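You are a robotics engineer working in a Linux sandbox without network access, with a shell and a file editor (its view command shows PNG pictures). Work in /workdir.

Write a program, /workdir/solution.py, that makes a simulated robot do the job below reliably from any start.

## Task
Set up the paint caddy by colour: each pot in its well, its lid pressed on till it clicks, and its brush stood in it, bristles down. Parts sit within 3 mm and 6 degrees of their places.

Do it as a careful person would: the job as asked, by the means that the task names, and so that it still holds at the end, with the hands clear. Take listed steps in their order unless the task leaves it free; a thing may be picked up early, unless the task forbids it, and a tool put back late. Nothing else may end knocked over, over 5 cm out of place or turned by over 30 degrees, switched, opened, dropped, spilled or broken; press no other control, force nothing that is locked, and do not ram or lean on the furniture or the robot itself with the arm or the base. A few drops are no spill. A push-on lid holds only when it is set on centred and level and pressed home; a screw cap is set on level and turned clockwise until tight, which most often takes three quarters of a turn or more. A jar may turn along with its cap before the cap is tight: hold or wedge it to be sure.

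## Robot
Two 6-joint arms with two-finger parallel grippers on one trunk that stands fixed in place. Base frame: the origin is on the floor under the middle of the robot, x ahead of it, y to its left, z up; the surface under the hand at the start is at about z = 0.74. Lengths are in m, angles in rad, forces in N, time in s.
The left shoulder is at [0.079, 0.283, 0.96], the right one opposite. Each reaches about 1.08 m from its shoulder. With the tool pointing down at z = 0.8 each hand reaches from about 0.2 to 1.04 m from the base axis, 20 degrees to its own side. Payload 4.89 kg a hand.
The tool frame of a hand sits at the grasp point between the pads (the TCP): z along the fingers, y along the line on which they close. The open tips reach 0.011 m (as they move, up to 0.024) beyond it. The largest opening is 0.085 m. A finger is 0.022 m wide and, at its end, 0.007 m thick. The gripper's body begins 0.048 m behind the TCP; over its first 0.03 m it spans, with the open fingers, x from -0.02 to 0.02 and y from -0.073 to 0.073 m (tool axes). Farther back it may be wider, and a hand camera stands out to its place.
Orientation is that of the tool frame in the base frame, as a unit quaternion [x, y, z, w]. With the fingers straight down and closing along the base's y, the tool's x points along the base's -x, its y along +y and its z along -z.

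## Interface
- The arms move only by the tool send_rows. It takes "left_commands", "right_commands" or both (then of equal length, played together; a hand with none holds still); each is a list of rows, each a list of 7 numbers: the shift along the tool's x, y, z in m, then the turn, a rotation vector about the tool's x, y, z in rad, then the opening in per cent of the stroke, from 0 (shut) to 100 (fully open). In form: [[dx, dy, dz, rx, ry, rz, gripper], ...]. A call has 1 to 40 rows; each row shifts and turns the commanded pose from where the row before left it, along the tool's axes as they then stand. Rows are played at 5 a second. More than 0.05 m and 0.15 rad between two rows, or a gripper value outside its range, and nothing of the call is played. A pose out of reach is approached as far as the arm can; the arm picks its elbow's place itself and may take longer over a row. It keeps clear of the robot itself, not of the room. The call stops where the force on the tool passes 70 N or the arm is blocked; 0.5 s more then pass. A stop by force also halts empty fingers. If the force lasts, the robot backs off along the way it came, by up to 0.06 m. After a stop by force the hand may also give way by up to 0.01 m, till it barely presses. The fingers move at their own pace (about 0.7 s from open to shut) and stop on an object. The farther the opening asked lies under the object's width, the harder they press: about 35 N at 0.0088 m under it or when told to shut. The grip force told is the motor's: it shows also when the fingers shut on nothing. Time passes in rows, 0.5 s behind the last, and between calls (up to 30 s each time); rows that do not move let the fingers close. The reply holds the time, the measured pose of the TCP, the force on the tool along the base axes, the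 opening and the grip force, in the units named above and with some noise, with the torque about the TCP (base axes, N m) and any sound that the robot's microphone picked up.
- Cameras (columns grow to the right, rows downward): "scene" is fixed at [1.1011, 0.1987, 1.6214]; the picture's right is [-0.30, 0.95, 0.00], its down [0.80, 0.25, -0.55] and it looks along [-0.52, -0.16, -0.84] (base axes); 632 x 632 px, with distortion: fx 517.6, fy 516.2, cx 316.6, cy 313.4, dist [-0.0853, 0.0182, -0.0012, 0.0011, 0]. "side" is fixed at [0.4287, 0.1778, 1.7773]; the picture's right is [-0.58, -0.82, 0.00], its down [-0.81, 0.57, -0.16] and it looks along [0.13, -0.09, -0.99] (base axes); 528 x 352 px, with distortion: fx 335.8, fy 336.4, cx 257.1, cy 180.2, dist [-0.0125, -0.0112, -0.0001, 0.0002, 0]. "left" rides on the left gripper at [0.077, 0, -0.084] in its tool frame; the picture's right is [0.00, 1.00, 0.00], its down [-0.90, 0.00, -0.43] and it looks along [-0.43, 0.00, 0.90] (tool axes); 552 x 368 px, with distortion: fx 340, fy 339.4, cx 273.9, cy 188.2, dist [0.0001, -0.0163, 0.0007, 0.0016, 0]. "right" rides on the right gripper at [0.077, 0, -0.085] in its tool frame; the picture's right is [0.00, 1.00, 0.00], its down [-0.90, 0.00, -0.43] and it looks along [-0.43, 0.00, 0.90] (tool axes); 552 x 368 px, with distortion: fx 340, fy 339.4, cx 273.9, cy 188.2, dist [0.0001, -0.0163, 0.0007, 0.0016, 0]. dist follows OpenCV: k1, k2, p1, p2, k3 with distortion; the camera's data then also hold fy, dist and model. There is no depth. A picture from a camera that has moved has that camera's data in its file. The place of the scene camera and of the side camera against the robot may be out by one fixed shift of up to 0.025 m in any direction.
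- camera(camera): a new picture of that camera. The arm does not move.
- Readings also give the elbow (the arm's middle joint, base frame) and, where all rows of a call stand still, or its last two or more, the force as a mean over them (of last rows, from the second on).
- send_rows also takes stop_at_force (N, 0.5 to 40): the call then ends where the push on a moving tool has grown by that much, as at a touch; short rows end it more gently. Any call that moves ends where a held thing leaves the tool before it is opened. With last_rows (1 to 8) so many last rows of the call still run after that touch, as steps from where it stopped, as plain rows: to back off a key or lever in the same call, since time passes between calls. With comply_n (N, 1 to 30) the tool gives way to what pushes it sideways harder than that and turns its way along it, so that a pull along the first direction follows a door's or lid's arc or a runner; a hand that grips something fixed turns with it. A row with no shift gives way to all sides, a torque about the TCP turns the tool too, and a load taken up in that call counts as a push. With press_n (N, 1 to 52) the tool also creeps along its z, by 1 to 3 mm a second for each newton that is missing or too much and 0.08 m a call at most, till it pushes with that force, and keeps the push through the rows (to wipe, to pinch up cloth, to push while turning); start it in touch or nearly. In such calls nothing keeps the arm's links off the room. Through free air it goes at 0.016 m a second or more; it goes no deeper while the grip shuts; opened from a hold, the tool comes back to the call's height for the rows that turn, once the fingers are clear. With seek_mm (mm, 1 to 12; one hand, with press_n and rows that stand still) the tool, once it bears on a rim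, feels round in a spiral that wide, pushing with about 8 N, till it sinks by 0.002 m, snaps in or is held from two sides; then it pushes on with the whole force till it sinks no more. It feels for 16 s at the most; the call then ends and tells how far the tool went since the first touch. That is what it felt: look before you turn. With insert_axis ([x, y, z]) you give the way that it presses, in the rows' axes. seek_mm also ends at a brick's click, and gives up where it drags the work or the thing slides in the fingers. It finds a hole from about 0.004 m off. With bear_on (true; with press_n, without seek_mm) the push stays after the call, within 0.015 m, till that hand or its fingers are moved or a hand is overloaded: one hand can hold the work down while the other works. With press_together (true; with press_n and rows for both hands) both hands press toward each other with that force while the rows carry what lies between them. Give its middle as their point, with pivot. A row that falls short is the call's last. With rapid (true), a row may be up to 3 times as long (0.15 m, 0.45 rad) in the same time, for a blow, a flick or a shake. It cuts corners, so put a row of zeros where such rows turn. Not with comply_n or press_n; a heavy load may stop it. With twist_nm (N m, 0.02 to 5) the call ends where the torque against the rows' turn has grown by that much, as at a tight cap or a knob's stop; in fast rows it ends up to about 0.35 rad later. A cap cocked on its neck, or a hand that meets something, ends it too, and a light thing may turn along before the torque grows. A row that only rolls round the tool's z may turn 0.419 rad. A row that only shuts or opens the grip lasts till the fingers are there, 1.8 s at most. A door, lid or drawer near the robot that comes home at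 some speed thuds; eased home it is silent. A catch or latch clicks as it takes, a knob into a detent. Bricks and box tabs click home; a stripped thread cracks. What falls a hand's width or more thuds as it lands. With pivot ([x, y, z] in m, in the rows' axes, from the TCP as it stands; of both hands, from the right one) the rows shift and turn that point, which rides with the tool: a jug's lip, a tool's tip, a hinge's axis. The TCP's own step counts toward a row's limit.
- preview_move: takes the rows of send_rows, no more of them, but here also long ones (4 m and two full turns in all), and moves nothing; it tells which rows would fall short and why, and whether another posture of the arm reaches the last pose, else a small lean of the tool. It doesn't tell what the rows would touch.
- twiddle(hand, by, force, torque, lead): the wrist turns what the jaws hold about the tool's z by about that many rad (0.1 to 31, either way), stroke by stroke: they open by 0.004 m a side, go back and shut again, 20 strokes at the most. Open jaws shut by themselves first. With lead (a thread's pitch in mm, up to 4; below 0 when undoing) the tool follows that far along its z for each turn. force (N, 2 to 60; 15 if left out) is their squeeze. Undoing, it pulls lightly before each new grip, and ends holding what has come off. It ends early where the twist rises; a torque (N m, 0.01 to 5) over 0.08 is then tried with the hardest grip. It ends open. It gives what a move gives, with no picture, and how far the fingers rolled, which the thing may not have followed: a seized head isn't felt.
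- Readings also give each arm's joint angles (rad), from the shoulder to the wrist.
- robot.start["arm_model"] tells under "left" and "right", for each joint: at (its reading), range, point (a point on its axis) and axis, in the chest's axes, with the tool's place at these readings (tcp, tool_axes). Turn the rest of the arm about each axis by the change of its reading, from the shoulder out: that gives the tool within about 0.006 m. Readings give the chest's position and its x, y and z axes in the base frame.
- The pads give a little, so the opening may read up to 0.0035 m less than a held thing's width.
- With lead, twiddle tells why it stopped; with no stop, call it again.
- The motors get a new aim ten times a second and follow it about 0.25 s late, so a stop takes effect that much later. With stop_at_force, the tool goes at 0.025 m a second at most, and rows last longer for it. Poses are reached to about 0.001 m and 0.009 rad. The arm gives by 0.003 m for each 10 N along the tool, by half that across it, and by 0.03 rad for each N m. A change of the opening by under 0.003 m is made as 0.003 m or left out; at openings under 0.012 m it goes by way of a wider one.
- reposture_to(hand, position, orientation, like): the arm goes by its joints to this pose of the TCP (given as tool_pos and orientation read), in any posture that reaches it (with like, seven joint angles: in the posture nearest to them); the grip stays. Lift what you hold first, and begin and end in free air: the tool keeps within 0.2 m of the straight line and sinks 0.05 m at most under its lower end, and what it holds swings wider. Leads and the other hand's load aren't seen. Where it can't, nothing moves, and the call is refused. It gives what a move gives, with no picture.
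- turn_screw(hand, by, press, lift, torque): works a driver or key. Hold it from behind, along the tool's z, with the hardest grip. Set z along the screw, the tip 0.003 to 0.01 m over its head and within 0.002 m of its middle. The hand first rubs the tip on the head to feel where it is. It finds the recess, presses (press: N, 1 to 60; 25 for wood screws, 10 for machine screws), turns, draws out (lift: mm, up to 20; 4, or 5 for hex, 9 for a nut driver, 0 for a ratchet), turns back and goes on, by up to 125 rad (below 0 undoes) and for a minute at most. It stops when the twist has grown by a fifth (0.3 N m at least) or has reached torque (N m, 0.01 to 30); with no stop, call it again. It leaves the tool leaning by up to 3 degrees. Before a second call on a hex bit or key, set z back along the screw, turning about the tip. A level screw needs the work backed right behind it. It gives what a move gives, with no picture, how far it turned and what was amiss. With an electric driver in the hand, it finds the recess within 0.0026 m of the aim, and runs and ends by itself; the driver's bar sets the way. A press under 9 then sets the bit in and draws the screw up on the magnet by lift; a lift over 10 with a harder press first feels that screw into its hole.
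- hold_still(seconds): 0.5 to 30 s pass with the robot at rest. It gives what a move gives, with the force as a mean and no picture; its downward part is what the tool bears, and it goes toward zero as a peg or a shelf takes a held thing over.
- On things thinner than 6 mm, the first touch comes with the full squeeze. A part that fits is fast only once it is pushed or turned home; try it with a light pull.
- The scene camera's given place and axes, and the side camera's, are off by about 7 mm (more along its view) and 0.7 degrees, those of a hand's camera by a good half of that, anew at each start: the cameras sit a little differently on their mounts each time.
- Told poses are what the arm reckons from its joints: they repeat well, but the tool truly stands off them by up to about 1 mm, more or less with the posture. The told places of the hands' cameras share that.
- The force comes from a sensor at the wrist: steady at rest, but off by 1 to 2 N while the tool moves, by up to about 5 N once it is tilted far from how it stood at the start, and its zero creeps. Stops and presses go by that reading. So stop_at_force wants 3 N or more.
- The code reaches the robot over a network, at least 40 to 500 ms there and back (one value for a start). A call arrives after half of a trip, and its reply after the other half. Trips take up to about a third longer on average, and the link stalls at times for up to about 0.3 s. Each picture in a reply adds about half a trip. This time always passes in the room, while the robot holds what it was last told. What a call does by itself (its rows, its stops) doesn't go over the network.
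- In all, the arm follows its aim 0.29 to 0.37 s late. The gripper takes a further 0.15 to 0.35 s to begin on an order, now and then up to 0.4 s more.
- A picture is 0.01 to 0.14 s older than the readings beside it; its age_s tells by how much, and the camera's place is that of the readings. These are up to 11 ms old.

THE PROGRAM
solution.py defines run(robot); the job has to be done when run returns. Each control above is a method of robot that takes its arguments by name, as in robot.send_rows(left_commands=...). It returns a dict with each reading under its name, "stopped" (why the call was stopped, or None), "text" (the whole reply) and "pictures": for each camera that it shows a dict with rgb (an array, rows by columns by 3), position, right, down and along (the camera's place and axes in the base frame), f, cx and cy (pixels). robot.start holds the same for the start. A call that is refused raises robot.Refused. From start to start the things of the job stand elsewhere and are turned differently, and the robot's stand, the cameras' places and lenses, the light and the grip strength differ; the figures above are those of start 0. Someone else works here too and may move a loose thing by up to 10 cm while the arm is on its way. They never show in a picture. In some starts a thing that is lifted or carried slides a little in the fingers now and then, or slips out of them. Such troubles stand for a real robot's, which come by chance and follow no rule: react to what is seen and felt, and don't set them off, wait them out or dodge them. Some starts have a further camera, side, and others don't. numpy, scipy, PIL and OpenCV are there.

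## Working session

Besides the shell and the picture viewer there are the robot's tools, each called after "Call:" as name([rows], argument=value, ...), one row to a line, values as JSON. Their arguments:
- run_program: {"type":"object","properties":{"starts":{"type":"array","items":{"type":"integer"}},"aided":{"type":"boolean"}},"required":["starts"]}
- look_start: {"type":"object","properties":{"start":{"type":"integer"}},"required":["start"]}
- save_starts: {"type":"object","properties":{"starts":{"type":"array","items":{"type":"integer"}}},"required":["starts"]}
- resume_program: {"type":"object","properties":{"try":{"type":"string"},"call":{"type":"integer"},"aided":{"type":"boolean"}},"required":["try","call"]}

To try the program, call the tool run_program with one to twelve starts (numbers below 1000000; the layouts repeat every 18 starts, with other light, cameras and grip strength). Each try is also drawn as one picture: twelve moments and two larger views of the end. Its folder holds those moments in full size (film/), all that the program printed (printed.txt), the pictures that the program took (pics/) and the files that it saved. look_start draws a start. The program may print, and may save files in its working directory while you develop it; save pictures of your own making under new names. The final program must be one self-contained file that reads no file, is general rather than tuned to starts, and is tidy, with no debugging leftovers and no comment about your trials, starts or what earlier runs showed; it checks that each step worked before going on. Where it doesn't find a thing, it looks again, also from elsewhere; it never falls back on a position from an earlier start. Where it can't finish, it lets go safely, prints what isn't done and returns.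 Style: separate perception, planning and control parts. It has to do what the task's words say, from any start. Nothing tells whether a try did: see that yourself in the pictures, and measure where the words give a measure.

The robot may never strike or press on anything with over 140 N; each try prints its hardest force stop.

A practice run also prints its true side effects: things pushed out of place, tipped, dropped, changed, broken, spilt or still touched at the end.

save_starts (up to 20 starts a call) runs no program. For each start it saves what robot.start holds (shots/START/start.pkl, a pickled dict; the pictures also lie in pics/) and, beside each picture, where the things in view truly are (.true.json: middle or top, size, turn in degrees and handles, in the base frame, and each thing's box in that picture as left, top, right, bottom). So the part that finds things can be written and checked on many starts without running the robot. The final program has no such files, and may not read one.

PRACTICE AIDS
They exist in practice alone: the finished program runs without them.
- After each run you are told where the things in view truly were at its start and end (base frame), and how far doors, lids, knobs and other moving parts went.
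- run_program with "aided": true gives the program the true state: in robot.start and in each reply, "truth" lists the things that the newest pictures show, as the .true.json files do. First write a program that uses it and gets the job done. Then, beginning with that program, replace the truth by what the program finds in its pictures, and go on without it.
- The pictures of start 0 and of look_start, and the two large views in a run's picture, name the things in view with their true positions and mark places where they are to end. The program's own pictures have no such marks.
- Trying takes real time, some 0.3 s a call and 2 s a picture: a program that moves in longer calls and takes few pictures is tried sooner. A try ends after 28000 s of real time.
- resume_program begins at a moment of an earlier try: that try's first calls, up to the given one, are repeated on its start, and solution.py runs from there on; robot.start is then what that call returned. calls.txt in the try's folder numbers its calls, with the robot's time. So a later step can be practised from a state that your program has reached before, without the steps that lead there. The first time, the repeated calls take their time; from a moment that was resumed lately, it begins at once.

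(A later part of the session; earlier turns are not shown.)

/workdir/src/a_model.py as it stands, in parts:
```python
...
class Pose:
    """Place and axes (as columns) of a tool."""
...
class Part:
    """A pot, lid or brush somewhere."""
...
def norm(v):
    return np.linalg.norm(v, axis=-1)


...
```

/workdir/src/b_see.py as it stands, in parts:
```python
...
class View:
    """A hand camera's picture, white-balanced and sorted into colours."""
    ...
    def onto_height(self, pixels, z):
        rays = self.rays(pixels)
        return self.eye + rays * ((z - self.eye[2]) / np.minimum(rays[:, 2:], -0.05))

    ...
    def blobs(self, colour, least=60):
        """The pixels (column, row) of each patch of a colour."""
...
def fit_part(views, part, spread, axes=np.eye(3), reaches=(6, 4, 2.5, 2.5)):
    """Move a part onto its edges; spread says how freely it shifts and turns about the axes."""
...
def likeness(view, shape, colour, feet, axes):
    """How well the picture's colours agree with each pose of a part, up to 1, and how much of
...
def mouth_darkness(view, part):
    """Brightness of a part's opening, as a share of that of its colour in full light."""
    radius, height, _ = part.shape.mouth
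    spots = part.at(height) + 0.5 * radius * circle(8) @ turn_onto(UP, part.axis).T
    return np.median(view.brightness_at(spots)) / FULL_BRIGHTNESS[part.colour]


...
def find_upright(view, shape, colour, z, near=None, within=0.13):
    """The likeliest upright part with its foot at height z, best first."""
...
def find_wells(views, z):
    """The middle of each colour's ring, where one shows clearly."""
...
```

```bash
cd /workdir; cat src/b_see.py
```

```text
# =============================================================================================
# Perception
# =============================================================================================

WOOD, PLAIN, HIDDEN = 5, 6, 7
HUES = {"red": (-20, 7), "orange": (7, 25), "yellow": (41, 70), "green": (90, 165),
        "blue": (200, 250)}
FULL_BRIGHTNESS = {"red": 0.96, "orange": 1.17, "yellow": 1.2, "green": 0.7, "blue": 1.03}


class View:
    """A hand camera's picture, white-balanced and sorted into colours."""

    def __init__(self, picture, tool, width, mount, white=None):
        self.tool = tool
        self.focal = np.array([picture["f"], picture.get("fy", picture["f"])])
        self.centre = np.array([picture["cx"], picture["cy"]])
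        self.distortion = np.array(picture.get("dist", np.zeros(5)), float)
        u, _, vt = np.linalg.svd(np.array([picture[k] for k in ("right", "down", "along")]).T)
        self.told = Pose(np.array(picture["position"], float), u @ vt)
        self.remount(mount)

        rgb = picture["rgb"].astype(np.float32)
        self.white = self._white(rgb, white)
        self.rgb = cv2.GaussianBlur(rgb, (0, 0), 0.6) / self.white
        self.brightness = self.rgb.max(axis=2)
        self.labels = self._labels(width)

    def remount(self, mount):
        """Correct the told camera pose by a shift and a turn in its own axes."""
        self.eye = self.told.position + self.told.axes @ mount[:3]
        self.axes = self.told.axes @ turn_by(mount[3:])

    @staticmethod
    def _white(rgb, before):
        pixels = rgb[::4, ::4].reshape(-1, 3)
        top = pixels.max(axis=1)
        grey = pixels[(pixels.min(axis=1) > 0.78 * top) & (top > 70)]
        if before is None:
            return np.median(grey if len(grey) else pixels, axis=0)
        if len(grey) < 0.2 * len(pixels):
            return before
        return before * np.median(grey / before)

    def _labels(self, width):
        hue, saturation, value = cv2.split(
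            cv2.cvtColor(cv2.GaussianBlur(self.rgb, (0, 0), 0.6), cv2.COLOR_RGB2HSV))
        hue = np.where(hue > 300, hue - 360, hue)
        labels = np.full(hue.shape, PLAIN, np.uint8)
        labels[self._fingers(width)] = HIDDEN
        tinted = (saturation > 0.25) & (saturation * value > 0.06)
        labels[tinted & (hue > 25) & (hue < 45)] = WOOD
        for index, colour in enumerate(COLOURS):
            low, high = HUES[colour]
            least = 0.47 if colour == "yellow" else 0.33
            labels[tinted & (hue > low) & (hue <= high) & (saturation > least)] = index
        return labels

    def _fingers(self, width):
        mask = np.zeros(self.rgb.shape[:2], np.uint8)
        tip, half = tip_depth(width), width / 2
        pad = grid((-0.014, 0.014), (half - 0.003, half + 0.015), (tip - 0.04, tip + 0.004))
        link = grid((-0.02, 0.02), (half - 0.003, half + 0.04), (tip - 0.065, tip - 0.032))
        for box in (pad, link):
            for side in (-1, 1):
                corners = self.tool.position + (box * [1, side, 1]) @ self.tool.axes.T
                cv2.fillConvexPoly(mask, cv2.convexHull(self.project(corners).astype(np.int32)), 1)
        return mask > 0

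    def project(self, points):
        local = (points - self.eye) @ self.axes
        flat = np.clip(local[..., :2] / np.maximum(local[..., 2:], 1e-3), -1.5, 1.5)
        x, y = flat[..., 0], flat[..., 1]
        k1, k2, p1, p2, k3 = self.distortion
        r2 = x * x + y * y
        scale = 1 + r2 * (k1 + r2 * (k2 + r2 * k3))
        bent = np.stack([x * scale + 2 * p1 * x * y + p2 * (r2 + 2 * x * x),
                         y * scale + 2 * p2 * x * y + p1 * (r2 + 2 * y * y)], axis=-1)
        return bent * self.focal + self.centre

    def rays(self, pixels):
        matrix = np.eye(3)
        matrix[[0, 1], [0, 1]], matrix[:2, 2] = self.focal, self.centre
        flat = cv2.undistortPoints(np.asarray(pixels, float).reshape(-1, 1, 2), matrix,
                                   self.distortion).reshape(-1, 2)
        return unit(np.c_[flat, np.ones(len(flat))] @ self.axes.T)

    def onto_height(self, pixels, z):
        rays = self.rays(pixels)
        return self.eye + rays * ((z - self.eye[2]) / np.minimum(rays[:, 2:], -0.05))

    def pixel_size(self, points):
        """Metres for each pixel at these points."""
        return np.maximum((points - self.eye) @ self.axes[:, 2], 1e-3) / self.focal[0]

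    def _lookup(self, image, points, outside):
        column, row = np.moveaxis(np.rint(self.project(points)).astype(int), -1, 0)
        height, width = image.shape
        inside = (column > 0) & (column < width - 1) & (row > 0) & (row < height - 1)
        return np.where(inside, image[row.clip(0, height - 1), column.clip(0, width - 1)], outside)

    def labels_at(self, points):
        return self._lookup(self.labels, points, HIDDEN)

    def brightness_at(self, points):
        return self._lookup(self.brightness, points, 0.0)

    def rgb_at(self, points):
        pixels = self.project(points).astype(np.float32)
        return cv2.remap(self.rgb, pixels[..., 0], pixels[..., 1], cv2.INTER_CUBIC,
                         borderMode=cv2.BORDER_REPLICATE)

    def blobs(self, colour, least=60):
        """The pixels (column, row) of each patch of a colour."""
        mask = (self.labels == COLOURS.index(colour)).astype(np.uint8)
        mask = cv2.morphologyEx(mask, cv2.MORPH_OPEN, np.ones((3, 3), np.uint8))
        count, numbers, stats, _ = cv2.connectedComponentsWithStats(mask)
        return [np.argwhere(numbers == n)[:, ::-1] for n in range(1, count)
                if stats[n, cv2.CC_STAT_AREA] >= least]


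# ---- edges ----------------------------------------------------------------------------------

@dataclass
class Edges:
    """Points where a picture should show an edge, and the way across it, outward."""

    points: np.ndarray
    across: np.ndarray
    valid: np.ndarray


def _edges(eye, points, tangents, outward, valid):
    across = unit(np.cross(points - eye, tangents))
    return Edges(points, across * np.sign(dot(across, outward))[..., None], valid)


def _eye_frame(feet, axes, eye):
    """The eye's height and distance from each axis, and directions round it from the eye's side."""
    height = dot(eye - feet, axes)
    sideways = eye - feet - height[:, None] * axes + 1e-7 * np.cross(axes, [0.3, 0.9, 0.1])
    toward = unit(sideways)
    beside = np.cross(axes, toward)

    def directions(azimuths):
        cos, sin = np.cos(azimuths)[..., None], np.sin(azimuths)[..., None]
        return (cos * toward[:, None] + sin * beside[:, None],
                cos * beside[:, None] - sin * toward[:, None])

    return height[:, None], norm(sideways)[:, None], directions


def outline_edges(shape, feet, axes, eye, count):
    """The silhouette of a shape in each of several poses."""
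    height, distance, directions = _eye_frame(feet, axes, eye)
    foot, axis = feet[:, None], axes[:, None]
    corners = np.array(shape.profile)
    slopes = unit(np.diff(corners, axis=0))
    normals = np.vstack([(0, -1), slopes[:, ::-1] * (1, -1), (0, 1)])
    pieces = []

    for (r, h), below, above in zip(corners, normals[:-1], normals[1:]):
        steps = max(8, int(count * np.sqrt(r / 0.025)))
        azimuths = (np.arange(steps)[None] + 0.5) * 2 * np.pi / steps
        radial, tangent = directions(azimuths)
        facing = [n[0] * (distance * np.cos(azimuths) - r) + n[1] * (height - h) > 0
                  for n in (below, above)]
        outward = (below + above)[0] * radial + (below + above)[1] * axis
        pieces.append((foot + r * radial + h * axis, tangent, outward, facing[0] != facing[1]))

    for start, end, slope, n in zip(corners[:-1], corners[1:], slopes, normals[1:-1]):
        steps = int(norm(end - start) * count / 0.2)
        if steps:
            r, h = (start + np.outer((np.arange(steps) + 0.5) / steps, end - start)).T
            cosine = (n[0] * r - n[1] * (height - h)) / (n[0] * distance)
            for side in (-1, 1):
                radial, _ = directions(side * np.arccos(np.clip(cosine, -1, 1)))
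                pieces.append((foot + r[:, None] * radial + h[:, None] * axis,
                               slope[0] * radial + slope[1] * axis,
                               n[0] * radial + n[1] * axis, np.abs(cosine) < 1))
    return _edges(eye, *(np.concatenate(column, axis=1) for column in zip(*pieces)))


def mouth_edges(shape, feet, axes, eye, count):
    """The rim of a shape's dark opening in each of several poses."""
    height, distance, directions = _eye_frame(feet, axes, eye)
    r, h, n = shape.mouth
    azimuths = (np.arange(count)[None] + 0.5) * 2 * np.pi / count
    radial, tangent = directions(azimuths)
    facing = n[0] * (distance * np.cos(azimuths) - r) + n[1] * (height - h)
    return _edges(eye, feet[:, None] + r * radial + h * axes[:, None], tangent, radial,
                  facing > 0.05 * np.hypot(height, distance))


def ring_edges(centre, eye, count=48):
    radial = circle(count)[None]
    return _edges(eye, centre + RING_RADIUS * radial, np.cross(UP, radial), radial,
                  np.ones((1, count), bool))


def trace(view, edges, colour, reach, kind):
    """Seek the real edge up to reach pixels across each expected one.

    kind is "outline" (the colour ends), "ring" (it gives way to wood) or "mouth" (dark to light).
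    Gives the points and directions where one was found, how many metres outward it lies,
    and how many points were in view.
    """
    points, across = edges.points[edges.valid], edges.across[edges.valid]
    if not len(points):
        return points, across, np.zeros(0), 0
    step, gap = 0.5, 4
    offsets = np.arange(-reach - gap * step, reach + (gap + 0.5) * step, step)
    size = view.pixel_size(points)
    lines = points[:, None] + (offsets * size[:, None])[..., None] * across[:, None]
    rgb, labels = view.rgb_at(lines), view.labels_at(lines)
    change = rgb[:, gap + 2:2 - gap] - rgb[:, gap - 2:-gap - 2]
    inner, outer = labels[:, :-2 * gap], labels[:, 2 * gap:]
    index = COLOURS.index(colour)
    if kind == "mouth":
        strength, allowed = change.sum(axis=2) / np.sqrt(3), (inner != HIDDEN) & (outer != HIDDEN)
    elif kind == "ring":
        strength, allowed = norm(change), (inner == index) & (outer == WOOD)
    else:
        strength, allowed = norm(change), (inner == index) & (outer != index) & (outer != HIDDEN)

    before, here, after = strength[:, :-2], strength[:, 1:-1], strength[:, 2:]
    peaks = (here >= before) & (here > after) & (here > 0.045) & allowed[:, 1:-1]
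    nearness = 1 / (1 + (offsets[gap + 1:-gap - 1] / reach) ** 2)
    best = np.arange(len(points)), np.argmax(peaks * here * nearness, axis=1)
    between = 0.5 * (before - after)[best] / np.minimum((before - 2 * here + after)[best], -1e-9)
    found = peaks[best]
    distance = (offsets[gap + 1 + best[1]] + step * between) * size
    middle = len(offsets) // 2
    in_view = np.all(labels[:, middle - gap:middle + gap + 1] != HIDDEN, axis=1)
    return points[found], across[found], distance[found], int(in_view.sum())


def robust_step(jacobian, misfit, spread, so_far, tolerance):
    """Least-squares step that ignores outliers; misfits are in pixels, spread is the prior's."""
    step, weights = np.zeros(len(spread)), np.ones(len(misfit))
    prior = 0.3 / np.asarray(spread) ** 2
    for _ in range(8):
        weighted = jacobian.T * weights
        step = np.linalg.solve(weighted @ jacobian + np.diag(prior),
                               weighted @ misfit - prior * so_far)
        weights = 1 / (1 + ((misfit - jacobian @ step) / tolerance) ** 2) ** 2
    return step, misfit - jacobian @ step


# ---- pots, lids and brushes -----------------------------------------------------------------

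STANDING = (0.01, 0.01, 1e-6, 1e-6, 1e-6, 1e-6)
ANY_POSE = (0.01, 0.01, 0.01, 0.2, 0.2, 0.2)


@dataclass
class Sighting:
    """A fitted part, and the shares of its outline and its mouth that the pictures confirm."""

    part: Part
    outline: float
    mouth: float


def fit_part(views, part, spread, axes=np.eye(3), reaches=(6, 4, 2.5, 2.5)):
    """Move a part onto its edges; spread says how freely it shifts and turns about the axes."""
    kinds = [("outline", outline_edges, 1.0)] + [("mouth", mouth_edges, 1.5)] * bool(part.shape.mouth)
    so_far = np.zeros(6)
    for reach in reaches:
        pivot = part.at(part.shape.grip_height)
        rows, misfits, origins, in_view = [], [], [], {"outline": 0, "mouth": 0}
        for view in views:
            for kind, expected, weight in kinds:
                edges = expected(part.shape, part.foot[None], part.axis[None], view.eye, 48)
                points, across, distance, count = trace(view, edges, part.colour, reach, kind)
                scale = weight / view.pixel_size(points)
                rows.append(np.c_[across @ axes, np.cross(points - pivot, across) @ axes]
                            * scale[:, None])
                misfits.append(distance * scale)
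                origins += [kind] * len(points)
                in_view[kind] += count
        step, left = robust_step(np.vstack(rows), np.concatenate(misfits), spread, so_far,
                                 0.4 * reach)
        so_far += step
        turn = turn_by(axes @ step[3:])
        part = replace(part, foot=pivot + axes @ step[:3] + turn @ (part.foot - pivot),
                       axis=turn @ part.axis)
    confirmed = np.array(origins, str)[np.abs(left) < 1.5]
    return Sighting(part, *(np.sum(confirmed == kind) / max(in_view[kind], 30 * len(views))
                            for kind in ("outline", "mouth")))


def likeness(view, shape, colour, feet, axes):
    """How well the picture's colours agree with each pose of a part, up to 1, and how much of
    the part is in view."""
    index = COLOURS.index(colour)
    edges = outline_edges(shape, feet, axes, view.eye, 14)
    margin = np.maximum(0.0025, 2.2 * view.pixel_size(edges.points))[..., None] * edges.across
    inner, outer = view.labels_at(edges.points - margin), view.labels_at(edges.points + margin)
    seen = edges.valid & (inner != HIDDEN) & (outer != HIDDEN)
    agree = np.sum(seen * ((inner == index) * 1.0 - (outer == index)), axis=1)
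    total = edges.valid.sum(axis=1)
    return agree / np.maximum(seen.sum(axis=1), 0.6 * total), seen.sum(axis=1) / total


def mouth_darkness(view, part):
    """Brightness of a part's opening, as a share of that of its colour in full light."""
    radius, height, _ = part.shape.mouth
    spots = part.at(height) + 0.5 * radius * circle(8) @ turn_onto(UP, part.axis).T
    return np.median(view.brightness_at(spots)) / FULL_BRIGHTNESS[part.colour]


def convincing(view, sighting):
    """Whether an upright part is really what the picture shows."""
    part = sighting.part
    if part.shape is BRUSH:
        return sighting.outline > 0.6
    if sighting.outline < 0.35 or sighting.mouth < 0.45:
        return False
    return mouth_darkness(view, part) < 0.6


def find_upright(view, shape, colour, z, near=None, within=0.13):
    """The likeliest upright part with its foot at height z, best first."""
    found = []
    sighted_at = z + (shape.profile[0][1] + shape.height) / 2
    for pixels in view.blobs(colour):
        places = view.onto_height(pixels[::max(1, len(pixels) // 3000)], sighted_at)[:, :2]
        if near is not None:
            places = places[norm(places - near[:2]) < within]
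        if len(places) < 30:
            continue
        cell = 0.002 if shape is BRUSH else 0.003
        places = np.unique(np.rint(places / cell), axis=0) * cell
        if not 12 < len(places) < 5000:
            continue
        feet = np.c_[places, np.full(len(places), z)]
        score, _ = likeness(view, shape, colour, feet, np.tile(UP, (len(feet), 1)))
        if score.max() > 0.45:
            sighting = fit_part([view], Part(shape, colour, feet[score.argmax()]), STANDING)
            if convincing(view, sighting):
                found.append(sighting)
    return sorted(found, key=lambda s: -s.outline - s.mouth)


# ---- the caddy ------------------------------------------------------------------------------

def ring_maps(view, z, cell=0.003):
    """For each colour, how much each place at height z looks like the middle of its ring."""
    xs, ys = np.arange(0.3, 1.15, cell), np.arange(-0.6, 0.6, cell)
    places = grid(xs, ys, [z]).reshape(len(xs), len(ys), 3)
    labels = view.labels_at(places)
    offsets = np.arange(-15, 16) * cell
    radius = np.hypot(*np.meshgrid(offsets, offsets))

    def share(label, low, high):
        band = ((radius > low) & (radius < high)).astype(np.float32)
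        return cv2.filter2D((labels == label).astype(np.float32), -1, band / band.sum())

    wood = share(WOOD, RING_RADIUS + 0.002, RING_RADIUS + 0.008)
    return places, {colour: wood * share(index, RING_RADIUS - 0.007, RING_RADIUS - 0.001)
                    for index, colour in enumerate(COLOURS)}


def find_wells(views, z):
    """The middle of each colour's ring, where one shows clearly."""
    wells, best = {}, dict.fromkeys(COLOURS, 0.5)
    for view in views:
        places, maps = ring_maps(view, z)
        for colour, scores in maps.items():
            if scores.max() > best[colour]:
                best[colour] = scores.max()
                wells[colour] = places.reshape(-1, 3)[scores.argmax()]
    return wells


def calibrate(views, wells):
    """Fit a hand camera's mount and the wells together to the rings, seen from several sides.

    Gives the mount, the wells, and for each view the share of the rings' edges that it confirms.
    """
    spread = np.r_[[0.005] * 3, [0.008] * 3, 0.005, [0.02] * 10]
    values = np.zeros(len(spread))
    for reach in (10, 6, 4, 2.5, 2.5):
        rows, misfits, origins, in_view = [], [], [], np.zeros(len(views))
        for number, view in enumerate(views):
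            view.remount(values[:6])
            for index, colour in enumerate(COLOURS):
                own = slice(7 + 2 * index, 9 + 2 * index)
                edges = ring_edges(wells[colour] + np.r_[values[own], values[6]], view.eye)
                points, across, distance, count = trace(view, edges, colour, reach, "ring")
                row = np.zeros((len(points), len(spread)))
                row[:, :3] = -across @ view.axes
                row[:, 3:6] = -np.cross(points - view.eye, across) @ view.axes
                row[:, 6], row[:, own] = across[:, 2], across[:, :2]
                size = view.pixel_size(points)
                rows.append(row / size[:, None])
                misfits.append(distance / size)
                origins += [number] * len(points)
                in_view[number] += count
        step, left = robust_step(np.vstack(rows), np.concatenate(misfits), spread, values,
                                 0.4 * reach)
        values += step
    confirmed = np.bincount(np.array(origins, int)[np.abs(left) < 1], minlength=len(views))
    fitted = {colour: wells[colour] + np.r_[values[7 + 2 * index:9 + 2 * index], values[6]]
              for index, colour in enumerate(COLOURS)}
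    return values[:6], fitted, confirmed / np.maximum(in_view, 60)


# ---- the instruction card -------------------------------------------------------------------

def triangulate_marks(first, second):
    """Places of the distinct marks that two pictures share."""
    sift = cv2.SIFT_create(contrastThreshold=0.02)
    features = [sift.detectAndCompute((view.rgb.mean(axis=2) * 170).clip(0, 255).astype(np.uint8),
                                      (view.labels != HIDDEN).astype(np.uint8))
                for view in (first, second)]
    (marks_a, codes_a), (marks_b, codes_b) = features
    if min(len(marks_a), len(marks_b)) < 2:
        return np.zeros((0, 3))
    pairs = [best for best, other in cv2.BFMatcher().knnMatch(codes_a, codes_b, k=2)
             if best.distance < 0.8 * other.distance]
    if not pairs:
        return np.zeros((0, 3))
    a = first.rays([marks_a[pair.queryIdx].pt for pair in pairs])
    b = second.rays([marks_b[pair.trainIdx].pt for pair in pairs])
    base, normal = second.eye - first.eye, np.cross(a, b)
    range_a = dot(np.cross(base, b), normal) / (dot(normal, normal) + 1e-12)
    meet = (np.abs(dot(base, unit(normal))) < 0.003) & (range_a > 0.12) & (range_a < 1.0)
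    return (first.eye + a * range_a[:, None])[meet]


def find_card(marks):
    """The marks on the largest steep face that stands over the table, and its normal, or None."""
    marks = marks[(marks[:, 2] > TABLE_Z + 0.02) & (np.abs(marks[:, 1]) < 0.65) & (marks[:, 0] < 1.4)]
    if len(marks) < 12:
        return None
    a, b, c = marks[np.random.default_rng(0).integers(len(marks), size=(3, 600))]
    normals = unit(np.cross(b - a, c - a))
    on_face = np.abs(marks @ normals.T - dot(a, normals)) < 0.007
    steep = (np.abs(normals[:, 2]) < 0.7) & (norm(normals) > 0.5)
    face = marks[on_face[:, np.argmax(on_face.sum(axis=0) * steep)]]
    if len(face) < 12:
        return None
    normal = np.linalg.svd(face - face.mean(axis=0), full_matrices=False)[2][2]
    return face, normal * -np.sign(normal @ level(face.mean(axis=0)))
```

```bash
cd /workdir; cat dev/xlib.py; cat dev/x7.py; cat dev/kin.py; cat dev/mont.py
```

```text
import numpy as np, pickle, time
from scipy.spatial.transform import Rotation as Rot
DOWN=np.diag([-1.,1.,-1.])
def ori(yaw=0.,pitch=0.):
    return Rot.from_euler('z',yaw).as_matrix()@DOWN@Rot.from_euler('y',pitch).as_matrix()
class X:
    def __init__(s,robot):
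        s.r=robot; s.last=robot.start; s.log=[('start',robot.start)]
        s.cmd={h:s.pose(h) for h in('left','right')}
        s.grip={h:min(100,robot.start[h+'_width']/0.085*100) for h in('left','right')}
    def pose(s,h):
        return np.array(s.last[h+'_tool_pos']),Rot.from_quat(s.last[h+'_orientation']).as_matrix()
    def rows(s,h,p,R=None,g=None,step=0.045,tail=0):
        p0,R0=s.cmd[h]; R=R0 if R is None else R; p=np.array(p,float)
        if g is not None: s.grip[h]=g
        rv=Rot.from_matrix(R0.T@R).as_rotvec()
        n=int(max(1,np.ceil(np.linalg.norm(p-p0)/step),np.ceil(np.linalg.norm(rv)/0.14)))
        out=[];Rc=R0
        for i in range(n):
            out.append([*map(float,Rc.T@(p-p0)/n),*map(float,rv/n),s.grip[h]]); Rc=Rc@Rot.from_rotvec(rv/n).as_matrix()
        return out+[[0,0,0,0,0,0,s.grip[h]]]*tail
    def send(s,h,rows,**k):
        s.last=s.r.send_rows(**{h+'_commands':rows},**k); s.log.append(('send',s.last))
        p,R=s.cmd[h]
        for r in rows: p=p+R@np.array(r[:3]); R=R@Rot.from_rotvec(r[3:6]).as_matrix()
        s.cmd[h]=(p,R)
        if s.last['stopped'] or k: s.cmd[h]=s.pose(h)
        return s.last
    def move(s,h,p,R=None,g=None,step=0.045,tail=0,**k):
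        r=s.send(h,s.rows(h,p,R,g,step,tail),**k)
        print('move',h,np.round(p,4),'err mm',np.round((s.pose(h)[0]-p)*1e3,1),'rot',None if R is None else np.round(Rot.from_matrix(R.T@s.pose(h)[1]).as_rotvec(),4),r['stopped'],r.get('sound',''),'t',r['time'],'F',r[h+'_ft_force'],'w',r[h+'_width'],r[h+'_grasp_force'])
        return r
    def cam(s,c,tag=''):
        r=s.r.camera(camera=c); r['pose']=s.pose(c) if c in s.cmd else None; r['width']=s.last.get(c+'_width'); s.log.append(('cam '+c+' '+tag,r)); return r
    def save(s,n='log.pkl'): pickle.dump(s.log,open(n,'wb'))
def both(x,pl,pr,Rl,Rr):
    x.move('left',pl,Rl); x.move('right',pr,Rr)
def run(robot):
    x=X(robot)
    for (px,py,lean) in [(0.60,0.30,0.3),(0.70,0.30,0.0),(0.70,0.17,0.0)]:
        both(x,[px,py,1.15],[px,-py,1.15],ori(0,lean),ori(0,lean))
        x.cam('left','survey'); x.cam('right','survey')
    x.save()
import numpy as np, pickle, json, glob
from scipy.spatial.transform import Rotation as Rot
d=pickle.load(open('shots/0/start.pkl','rb'))
for h in ('left','right'):
    m=d['arm_model'][h]
    idx=[0,1,3,4,5,6]
    P=np.array(m['point'])[idx]; A=np.array(m['axis'])[idx]
    print(h,[np.round(np.linalg.norm(np.cross(P[i+1]-P[i],A[i])),4) for i in range(5)], np.round((P-P[0])@A[1],4), np.linalg.norm(np.array(m['tcp'])-P[5]))
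W={'red':(-.088,.038),'yellow':(0,.038),'blue':(.088,.038),'orange':(-.044,-.037),'green':(.044,-.037)}
for s in range(18):
    th={}
    for f in glob.glob(f'shots/{s}/pics/*.true.json'):
        for t in json.load(open(f))['things']: th[t['name']]=t
    c=th['paint caddy']; a=np.radians(c['yaw']); R=np.array([[np.cos(a),-np.sin(a)],[np.sin(a),np.cos(a)]])
    out=[]
    for n,t in th.items():
        if n=='paint caddy': continue
        w=np.array(c['centre'][:2])+R@W[n.split()[0]]
        best=min((max(np.linalg.norm(w-b),np.linalg.norm(np.array(t['centre'][:2])-b)),h) for h,b in (('L',(.06,.42)),('R',(.06,-.42))))
        out.append((round(float(best[0]),3),best[1],n))
    print(s,[sorted([o for o in out if o[2].endswith(k)])[-1] for k in ('pot','lid','brush')])
import sys,cv2,numpy as np
out=sys.argv[1]; cols=int(sys.argv[2]); sc=float(sys.argv[3])
ims=[]
for f in sys.argv[4:]:
    im=cv2.imread(f); im=cv2.resize(im,None,fx=sc,fy=sc,interpolation=cv2.INTER_CUBIC if sc>1 else cv2.INTER_AREA)
    cv2.putText(im,'/'.join(f.split('/')[-3::2]),(4,14),0,0.45,(0,255,255),1); ims.append(im)
h=max(i.shape[0] for i in ims); w=max(i.shape[1] for i in ims)
ims=[cv2.copyMakeBorder(i,0,h-i.shape[0],0,w-i.shape[1],0) for i in ims]
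while len(ims)%cols: ims.append(np.zeros_like(ims[0]))
cv2.imwrite(out,np.vstack([np.hstack(ims[i:i+cols]) for i in range(0,len(ims),cols)]))
```

```bash
cd /workdir; ls runs/009_start14 runs/009_start14/pics; python dev/mont.py out/m.png 3 1 runs/009_start14/pics/00[1-9]*.png; cat shots/14/pics/000_scene.true.json | head -c 1500
```

```text
runs/009_start14:
calls.txt
film
film.png
log.pkl
pics
printed.txt
solution.py

runs/009_start14/pics:
000_left.json
000_left.png
000_right.json
000_right.png
000_scene.json
000_scene.png
000_side.json
000_side.png
003_left.json
003_left.png
004_right.json
004_right.png
008_left.json
008_left.png
009_right.json
009_right.png
013_left.json
013_left.png
014_right.json
014_right.png
{"time_s": 0.0, "things": [{"name": "paint caddy", "centre": [0.846, 0.099, 0.753], "size": [0.27, 0.16, 0.026], "yaw": -18.0, "tilt": 0, "foot_top_z": [0.74, 0.766], "box": [216, 359, 377, 473]}, {"name": "red paint pot", "centre": [0.672, 0.284, 0.767], "size": [0.05, 0.05, 0.055], "yaw": -177.0, "tilt": 0, "foot_top_z": [0.74, 0.795], "box": [409, 366, 436, 402]}, {"name": "red chubby brush", "centre": [0.95, -0.278, 0.817], "size": [0.017, 0.017, 0.142], "yaw": -76.0, "tilt": 0, "foot_top_z": [0.746, 0.888], "box": [103, 322, 119, 368]}, {"name": "yellow paint pot", "centre": [0.901, 0.474, 0.767], "size": [0.05, 0.05, 0.055], "yaw": -171.0, "tilt": 0, "foot_top_z": [0.74, 0.795], "box": [466, 476, 505, 524]}, {"name": "yellow chubby brush", "centre": [0.919, -0.15, 0.817], "size": [0.017, 0.017, 0.142], "yaw": -76.0, "tilt": 0, "foot_top_z": [0.746, 0.888], "box": [161, 332, 176, 379]}, {"name": "blue paint pot", "centre": [0.704, -0.141, 0.767], "size": [0.05, 0.05, 0.055], "yaw": -84.0, "tilt": 0, "foot_top_z": [0.74, 0.795], "box": [229, 319, 253,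 350]}, {"name": "blue chubby brush", "centre": [0.94, -0.235, 0.817], "size": [0.017, 0.017, 0.142], "yaw": -76.0, "tilt": 0, "foot_top_z": [0.746, 0.888], "box": [122, 325, 138, 371]}, {"name": "orange paint pot", "centre": [0.853, 0.268, 0.767], "size": [0.05, 0.05, 0.055], "yaw": -93.0, "tilt": 0, "foot_top_z": [0.74, 0.795], "box": [363, 416, 393, 457]}, {"name": "orange chubby brush", "centre": [0.96, -0.321, 0.817], "s
```

View /workdir/start0/pics/000_scene.png

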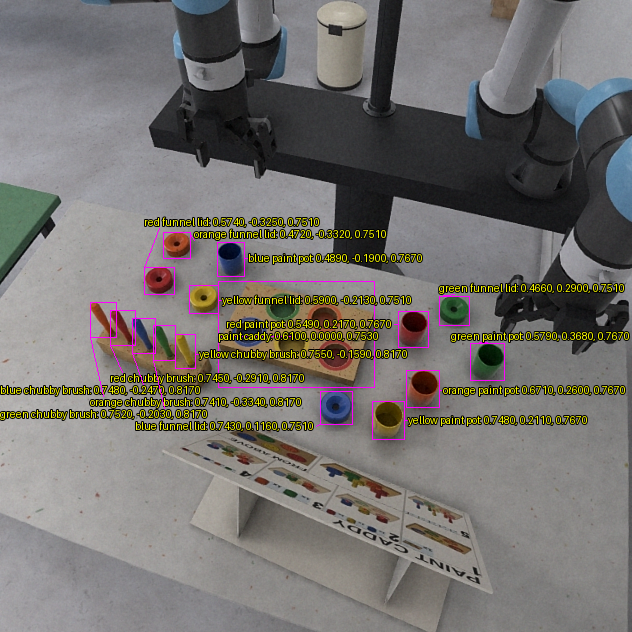

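View /workdir/out/m.png

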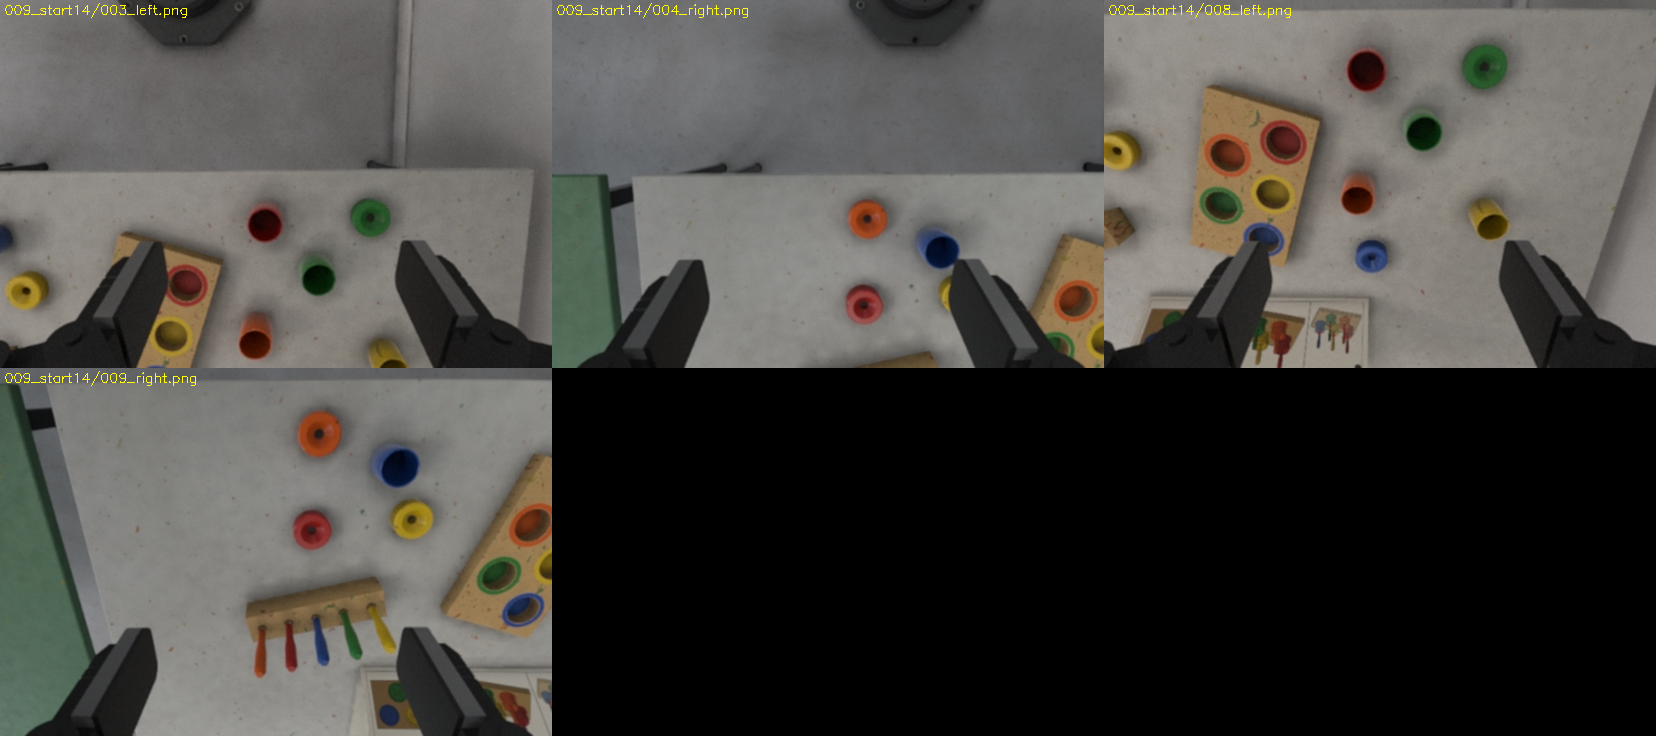

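```bash
cd /workdir; cat > dev/load.py <<'EOF'
import pickle, glob, json, sys, time
import numpy as np
def load_src(*names):
    g={}
    src=''.join(open(f'/workdir/src/{n}.py').read() for n in names)
    open('/workdir/out/_cat.py','w').write(src)
    sys.path.insert(0,'/workdir/out')
    import importlib, _cat
    return _cat
def truth(s):
    th={}
    for f in glob.glob(f'/workdir/shots/{s}/pics/*.true.json'):
        for t in json.load(open(f))['things']: th[t['name']]=t
    return th
NAME={'pot':'paint pot','lid':'funnel lid','brush':'chubby brush'}
W={'red':(-.088,.038),'yellow':(0,.038),'blue':(.088,.038),'orange':(-.044,-.037),'green':(.044,-.037)}
def true_wells(th):
    c=th['paint caddy']; a=np.radians(c['yaw']); R=np.array([[np.cos(a),-np.sin(a)],[np.sin(a),np.cos(a)]])
    return {k:np.r_[np.array(c['centre'][:2])+R@v,0.766] for k,v in W.items()}
EOF
cat > dev/t1.py <<'EOF'
from load import *
S=load_src('a_model','b_see')
np.set_printoptions(precision=3,suppress=True,linewidth=200)
for s in [int(a) for a in sys.argv[1:]] or (0,2,3,8,10,12,14,15):
    log=pickle.load(open(f'/workdir/runs/009_start{s}/log.pkl','rb'))
    th=truth(s)
    views=[]; white={}
    t0=time.time()
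    for tag,r in log:
        if tag.startswith('cam'):
            h=tag.split()[1]
            v=S.View(r['pictures'][h],S.Pose(*r['pose']),r['width'],np.zeros(6),white.get(h)); white[h]=v.white; v.hand=h
            views.append(v)
    t1=time.time()
    print('start',s,'white',white)
    for shape,z in((S.POT,.74),(S.LID,.74),(S.BRUSH,.746)):
        for c in S.COLOURS:
            t=np.array(th[f'{c} {NAME[shape.name]}']['centre'])
            out=[]
            for i,v in enumerate(views):
                for f in S.find_upright(v,shape,c,z):
                    e=np.linalg.norm(f.part.foot[:2]-t[:2])*1e3
                    out.append(f'{i}:{e:.0f}({f.outline:.2f},{f.mouth:.2f})'+('!!' if e>12 else ''))
            print(' ',c,shape.name,' '.join(out))
    t2=time.time()
    wells=S.find_wells(views,.766); tw=true_wells(th)
    print('  wells',{k:round(np.linalg.norm(w-tw[k])*1e3) for k,w in wells.items()},'t',round(t1-t0,2),round(t2-t1,2),round(time.time()-t2,2))
EOF
cd dev; python t1.py 0 14
```

```text
start 0 white {'left': array([117.048, 121.016, 123.   ], dtype=float32), 'right': array([121.063, 125.   , 129.921], dtype=float32)}
  red pot 0:4(0.42,1.00)
  yellow pot 
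  blue pot 1:2(0.71,0.83)
  orange pot 0:2(0.44,1.00) 2:6(0.43,0.98) 4:6(0.51,1.00)
  green pot 
  red lid 1:1(1.00,1.00) 1:429(0.68,0.48)!!
  yellow lid 1:2(0.95,1.00) 5:469(0.52,0.60)!!
  blue lid 0:232(0.53,0.46)!! 1:2(1.03,1.00) 2:6(0.97,1.00) 4:5(0.97,1.00) 5:2(1.00,0.94)
  orange lid 1:2(0.76,1.00) 4:832(0.50,0.53)!!
  green lid 0:6(0.97,1.00)
  red brush 3:148(0.73,0.00)!! 5:145(0.63,0.00)!!
  yellow brush 1:0(0.88,0.00) 3:3(0.94,0.00) 4:5(0.97,0.00) 5:2(0.82,0.00)
  blue brush 1:1(0.92,0.00)
  orange brush 1:0(0.94,0.00) 3:3(0.86,0.00) 3:528(0.64,0.00)!! 5:2(0.85,0.00)
  green brush 1:2(0.84,0.00) 2:578(0.61,0.00)!! 3:2(0.85,0.00) 5:1(0.68,0.00) 5:200(0.67,0.00)!!
  wells {'red': 6, 'yellow': 6, 'orange': 5, 'green': 3, 'blue': 2} t 0.11 2.19 0.22
start 14 white {'left': array([125.   , 121.767, 118.534], dtype=float32), 'right': array([117.857, 117.857, 120.   ], dtype=float32)}
  red pot 4:2(0.40,1.00)
  yellow pot 4:2(0.40,1.00)
  blue pot 4:5(0.47,0.98) 5:3(0.38,0.81)
  orange pot 4:1(0.50,0.98)
  green pot 
  red lid 1:6(1.00,0.98) 3:4(1.00,1.00) 4:5(1.00,1.03) 5:5(1.00,1.00)
  yellow lid 0:7(0.77,1.00) 0:591(0.41,0.47)!! 2:6(1.00,1.00) 3:4(0.98,1.00) 4:5(0.95,1.00) 5:5(0.90,1.00)
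  blue lid 2:3(1.00,1.00) 4:2(1.00,1.00) 4:180(0.64,0.48)!! 5:8(1.00,1.00)
  orange lid 1:4(1.00,1.00) 3:2(1.00,1.00) 5:3(0.80,1.00)
  green lid 0:2(0.90,1.00) 2:2(0.76,0.88) 4:3(0.88,0.90) 5:443(0.66,0.54)!!
  red brush 3:5(0.75,0.00)
  yellow brush 3:8(1.03,0.00) 4:6(0.95,0.00) 5:6(0.92,0.00)
  blue brush 3:5(0.90,0.00) 4:6(0.87,0.00) 5:5(0.82,0.00)
  orange brush 3:5(0.85,0.00) 5:10(0.88,0.00)
  green brush 3:5(0.81,0.00) 4:7(0.86,0.00) 5:5(0.82,0.00)
  wells {'yellow': 3, 'orange': 7, 'green': 5, 'blue': 3, 'red': 0} t 0.09 2.24 0.2
```

```bash
cd /workdir/dev; cat > t2.py <<'EOF'
from load import *
import cv2
S=load_src('a_model','b_see')
PAL=np.array([[255,0,0],[255,255,0],[0,0,255],[255,140,0],[0,200,0],[150,110,70],[200,200,200],[40,40,40]],np.uint8)
ims=[]
for a in sys.argv[1:]:
    s,i=map(int,a.split(':'))
    log=pickle.load(open(f'/workdir/runs/009_start{s}/log.pkl','rb'))
    tag,r=[e for e in log if e[0].startswith('cam')][i]
    h=tag.split()[1]
    v=S.View(r['pictures'][h],S.Pose(*r['pose']),r['width'],np.zeros(6))
    ims.append(np.hstack([(v.rgb*170).clip(0,255).astype(np.uint8),PAL[v.labels]]))
im=np.vstack(ims)
cv2.imwrite('../out/m.png',cv2.resize(im,None,fx=1.5,fy=1.5,interpolation=cv2.INTER_NEAREST)[...,::-1])
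EOF
python t2.py 0:2 14:2
```

```text
(no output)
```

View /workdir/out/m.png

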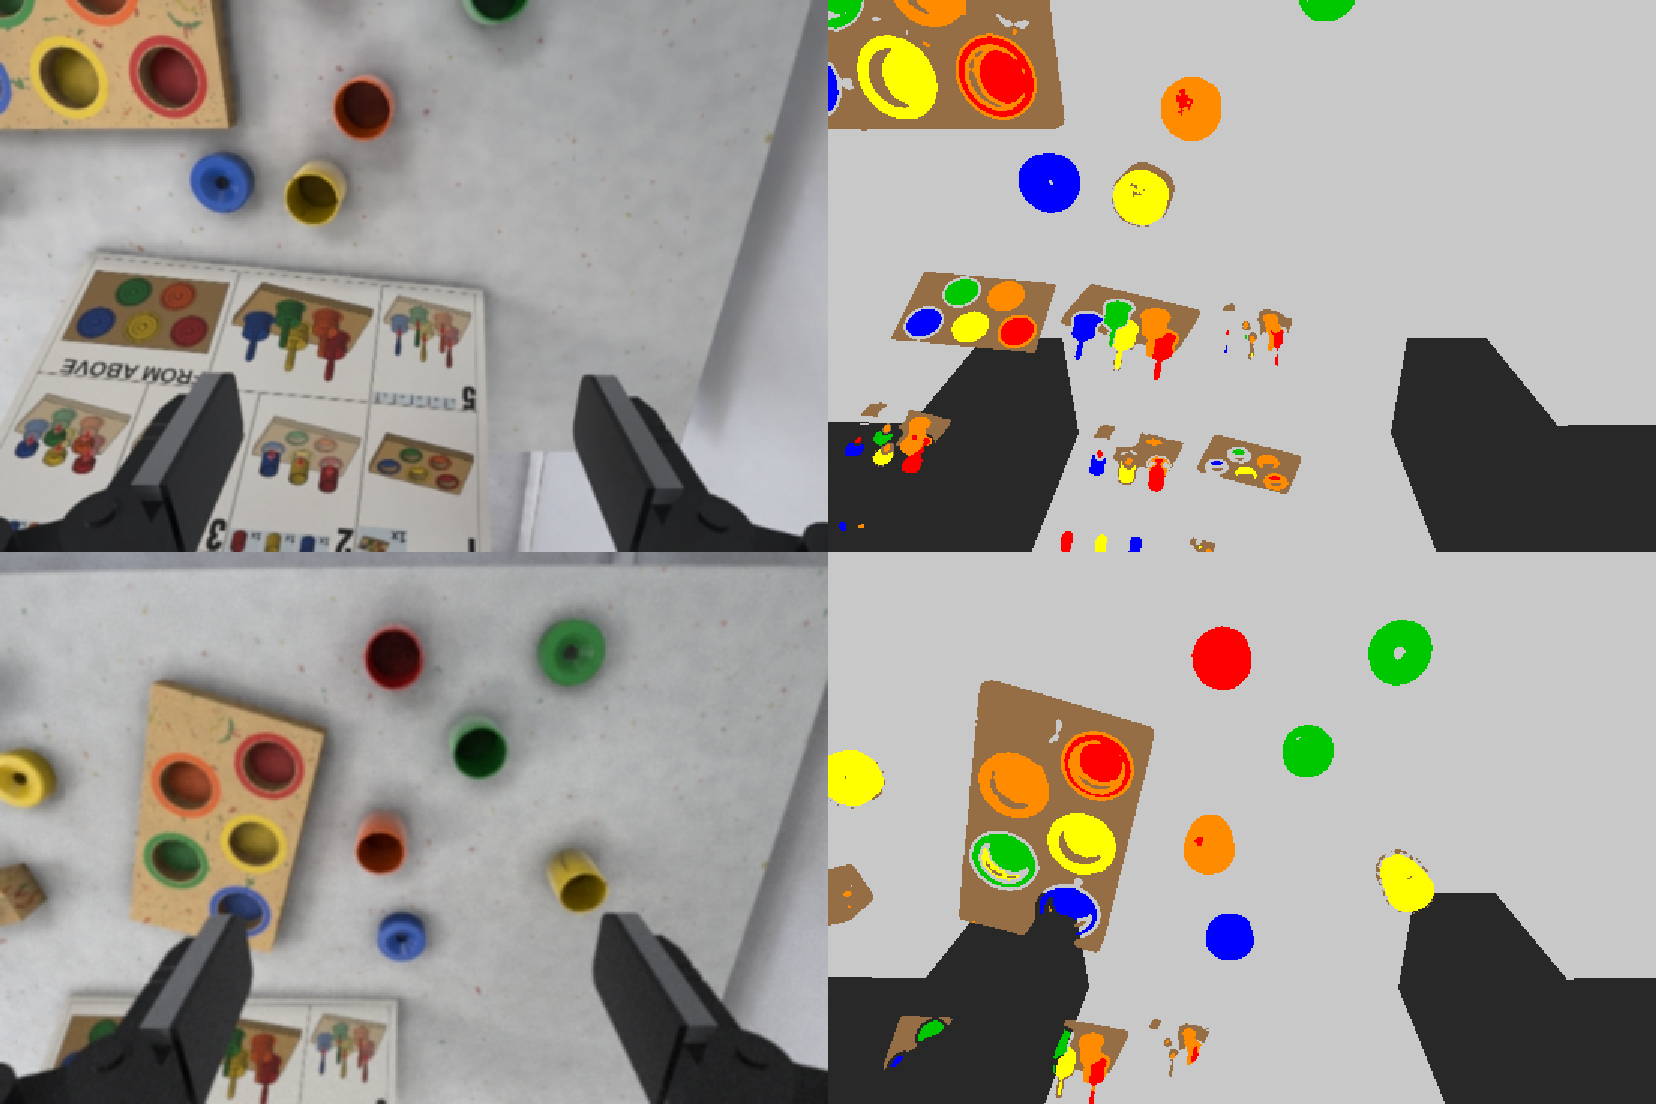

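```bash
cd /workdir/dev; cat > t3.py <<'EOF'
from load import *
S=load_src('a_model','b_see')
np.set_printoptions(precision=2,suppress=True,linewidth=200)
rec={}
for s in (0,2,3,8,10,12,14,15):
    log=pickle.load(open(f'/workdir/runs/009_start{s}/log.pkl','rb'))
    th=truth(s); white={}
    for tag,r in log:
        if not tag.startswith('cam'): continue
        h=tag.split()[1]
        view=S.View(r['pictures'][h],S.Pose(*r['pose']),r['width'],np.zeros(6),white.get(h)); white[h]=view.white
        for shape,z in((S.POT,.74),(S.LID,.74),(S.BRUSH,.746)):
            for c in S.COLOURS:
                t=np.array(th[f'{c} {NAME[shape.name]}']['centre'])
                sighted_at = z + (shape.profile[0][1] + shape.height) / 2 if shape is not S.POT else z+0.055
                for pixels in view.blobs(c):
                    places = view.onto_height(pixels[::max(1, len(pixels) // 3000)], sighted_at)[:, :2]
                    cell = 0.002 if shape is S.BRUSH else 0.003
                    places = np.unique(np.rint(places / cell), axis=0) * cell
                    if not 12<len(places)<5000: continue
                    feet = np.c_[places, np.full(len(places), z)]
                    score, vis = S.likeness(view, shape, c, feet, np.tile(S.UP, (len(feet), 1)))
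                    if score.max()<0.25: continue
                    f=S.fit_part([view], S.Part(shape, c, feet[score.argmax()]), S.STANDING)
                    e=np.linalg.norm(f.part.foot[:2]-t[:2])*1e3
                    sc,vis=S.likeness(view,shape,c,f.part.foot[None],f.part.axis[None])
                    rec.setdefault((shape.name,e<14),[]).append([score.max(),sc[0],vis[0],f.outline,f.mouth,S.mouth_darkness(view,f.part) if shape.mouth else 0,e])
pickle.dump(rec,open('../out/rec.pkl','wb'))
for k,v in sorted(rec.items()):
    v=np.array(v); print(k,len(v))
    print(np.percentile(v,[0,5,25,50,75,95,100],axis=0).T)
EOF
python t3.py
```

```text
('brush', np.False_) 737
[[  0.25   0.28   0.33   0.39   0.5    0.63   0.87]
 [ -0.07   0.09   0.22   0.29   0.39   0.55   0.83]
 [  0.17   0.5    0.72   1.     1.     1.     1.  ]
 [  0.     0.13   0.21   0.28   0.35   0.49   1.  ]
 [  0.     0.     0.     0.     0.     0.     0.  ]
 [  0.     0.     0.     0.     0.     0.     0.  ]
 [ 14.53 133.49 280.14 371.09 503.3  627.69 715.49]]
('brush', np.True_) 94
[[ 0.28  0.56  0.78  0.93  1.    1.    1.  ]
 [ 0.33  0.45  0.73  0.83  1.    1.    1.  ]
 [ 0.33  0.44  0.92  1.    1.    1.    1.  ]
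 [ 0.25  0.48  0.79  0.85  0.93  1.    1.03]
 [ 0.    0.    0.    0.    0.    0.    0.  ]
 [ 0.    0.    0.    0.    0.    0.    0.  ]
 [ 0.17  0.7   2.17  4.27  6.65 11.96 14.  ]]
('lid', np.False_) 593
[[  0.25   0.25   0.31   0.5    0.62   0.94   1.  ]
 [ -0.31   0.06   0.2    0.38   0.52   0.73   1.  ]
 [  0.12   0.44   0.69   1.     1.     1.     1.  ]
 [  0.     0.05   0.16   0.34   0.53   0.66   1.03]
 [  0.     0.     0.19   0.33   0.46   0.62   1.03]
 [  0.     0.16   0.36   0.54   0.62   0.84   1.11]
 [ 14.3  171.74 278.61 409.05 522.9  677.96 887.77]]
('lid', np.True_) 116
[[ 0.42  0.62  0.83  1.    1.    1.    1.  ]
 [ 0.62  0.81  1.    1.    1.    1.    1.  ]
 [ 0.44  0.5   1.    1.    1.    1.    1.  ]
 [ 0.71  0.79  0.92  0.98  1.    1.    1.03]
 [ 0.    0.71  0.98  1.    1.    1.    1.03]
 [ 0.    0.14  0.23  0.27  0.31  0.37  0.44]
 [ 0.49  1.67  3.04  4.13  5.83 10.5  13.78]]
('pot', np.False_) 528
[[  0.25   0.25   0.31   0.41   0.6    0.8    0.95]
 [ -0.45   0.05   0.2    0.31   0.5    0.8    1.  ]
 [  0.15   0.47   0.8    1.     1.     1.     1.  ]
 [  0.02   0.08   0.19   0.32   0.47   0.72   1.  ]
 [  0.     0.12   0.29   0.35   0.44   0.63   1.27]
 [  0.     0.36   0.48   0.59   0.76   0.96   1.36]
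 [ 14.09 118.27 238.04 343.95 456.85 580.26 684.66]]
('pot', np.True_) 91
[[ 0.25  0.5   0.6   0.75  0.85  1.    1.  ]
 [ 0.25  0.43  0.6   0.7   0.8   1.    1.  ]
 [ 0.5   0.62  1.    1.    1.    1.    1.  ]
 [ 0.15  0.25  0.36  0.44  0.51  0.66  0.9 ]
 [ 0.02  0.23  0.85  1.    1.    1.    1.06]
 [ 0.    0.11  0.23  0.29  0.34  0.4   0.53]
 [ 0.94  1.26  2.83  4.17  6.89 12.57 13.85]]
```

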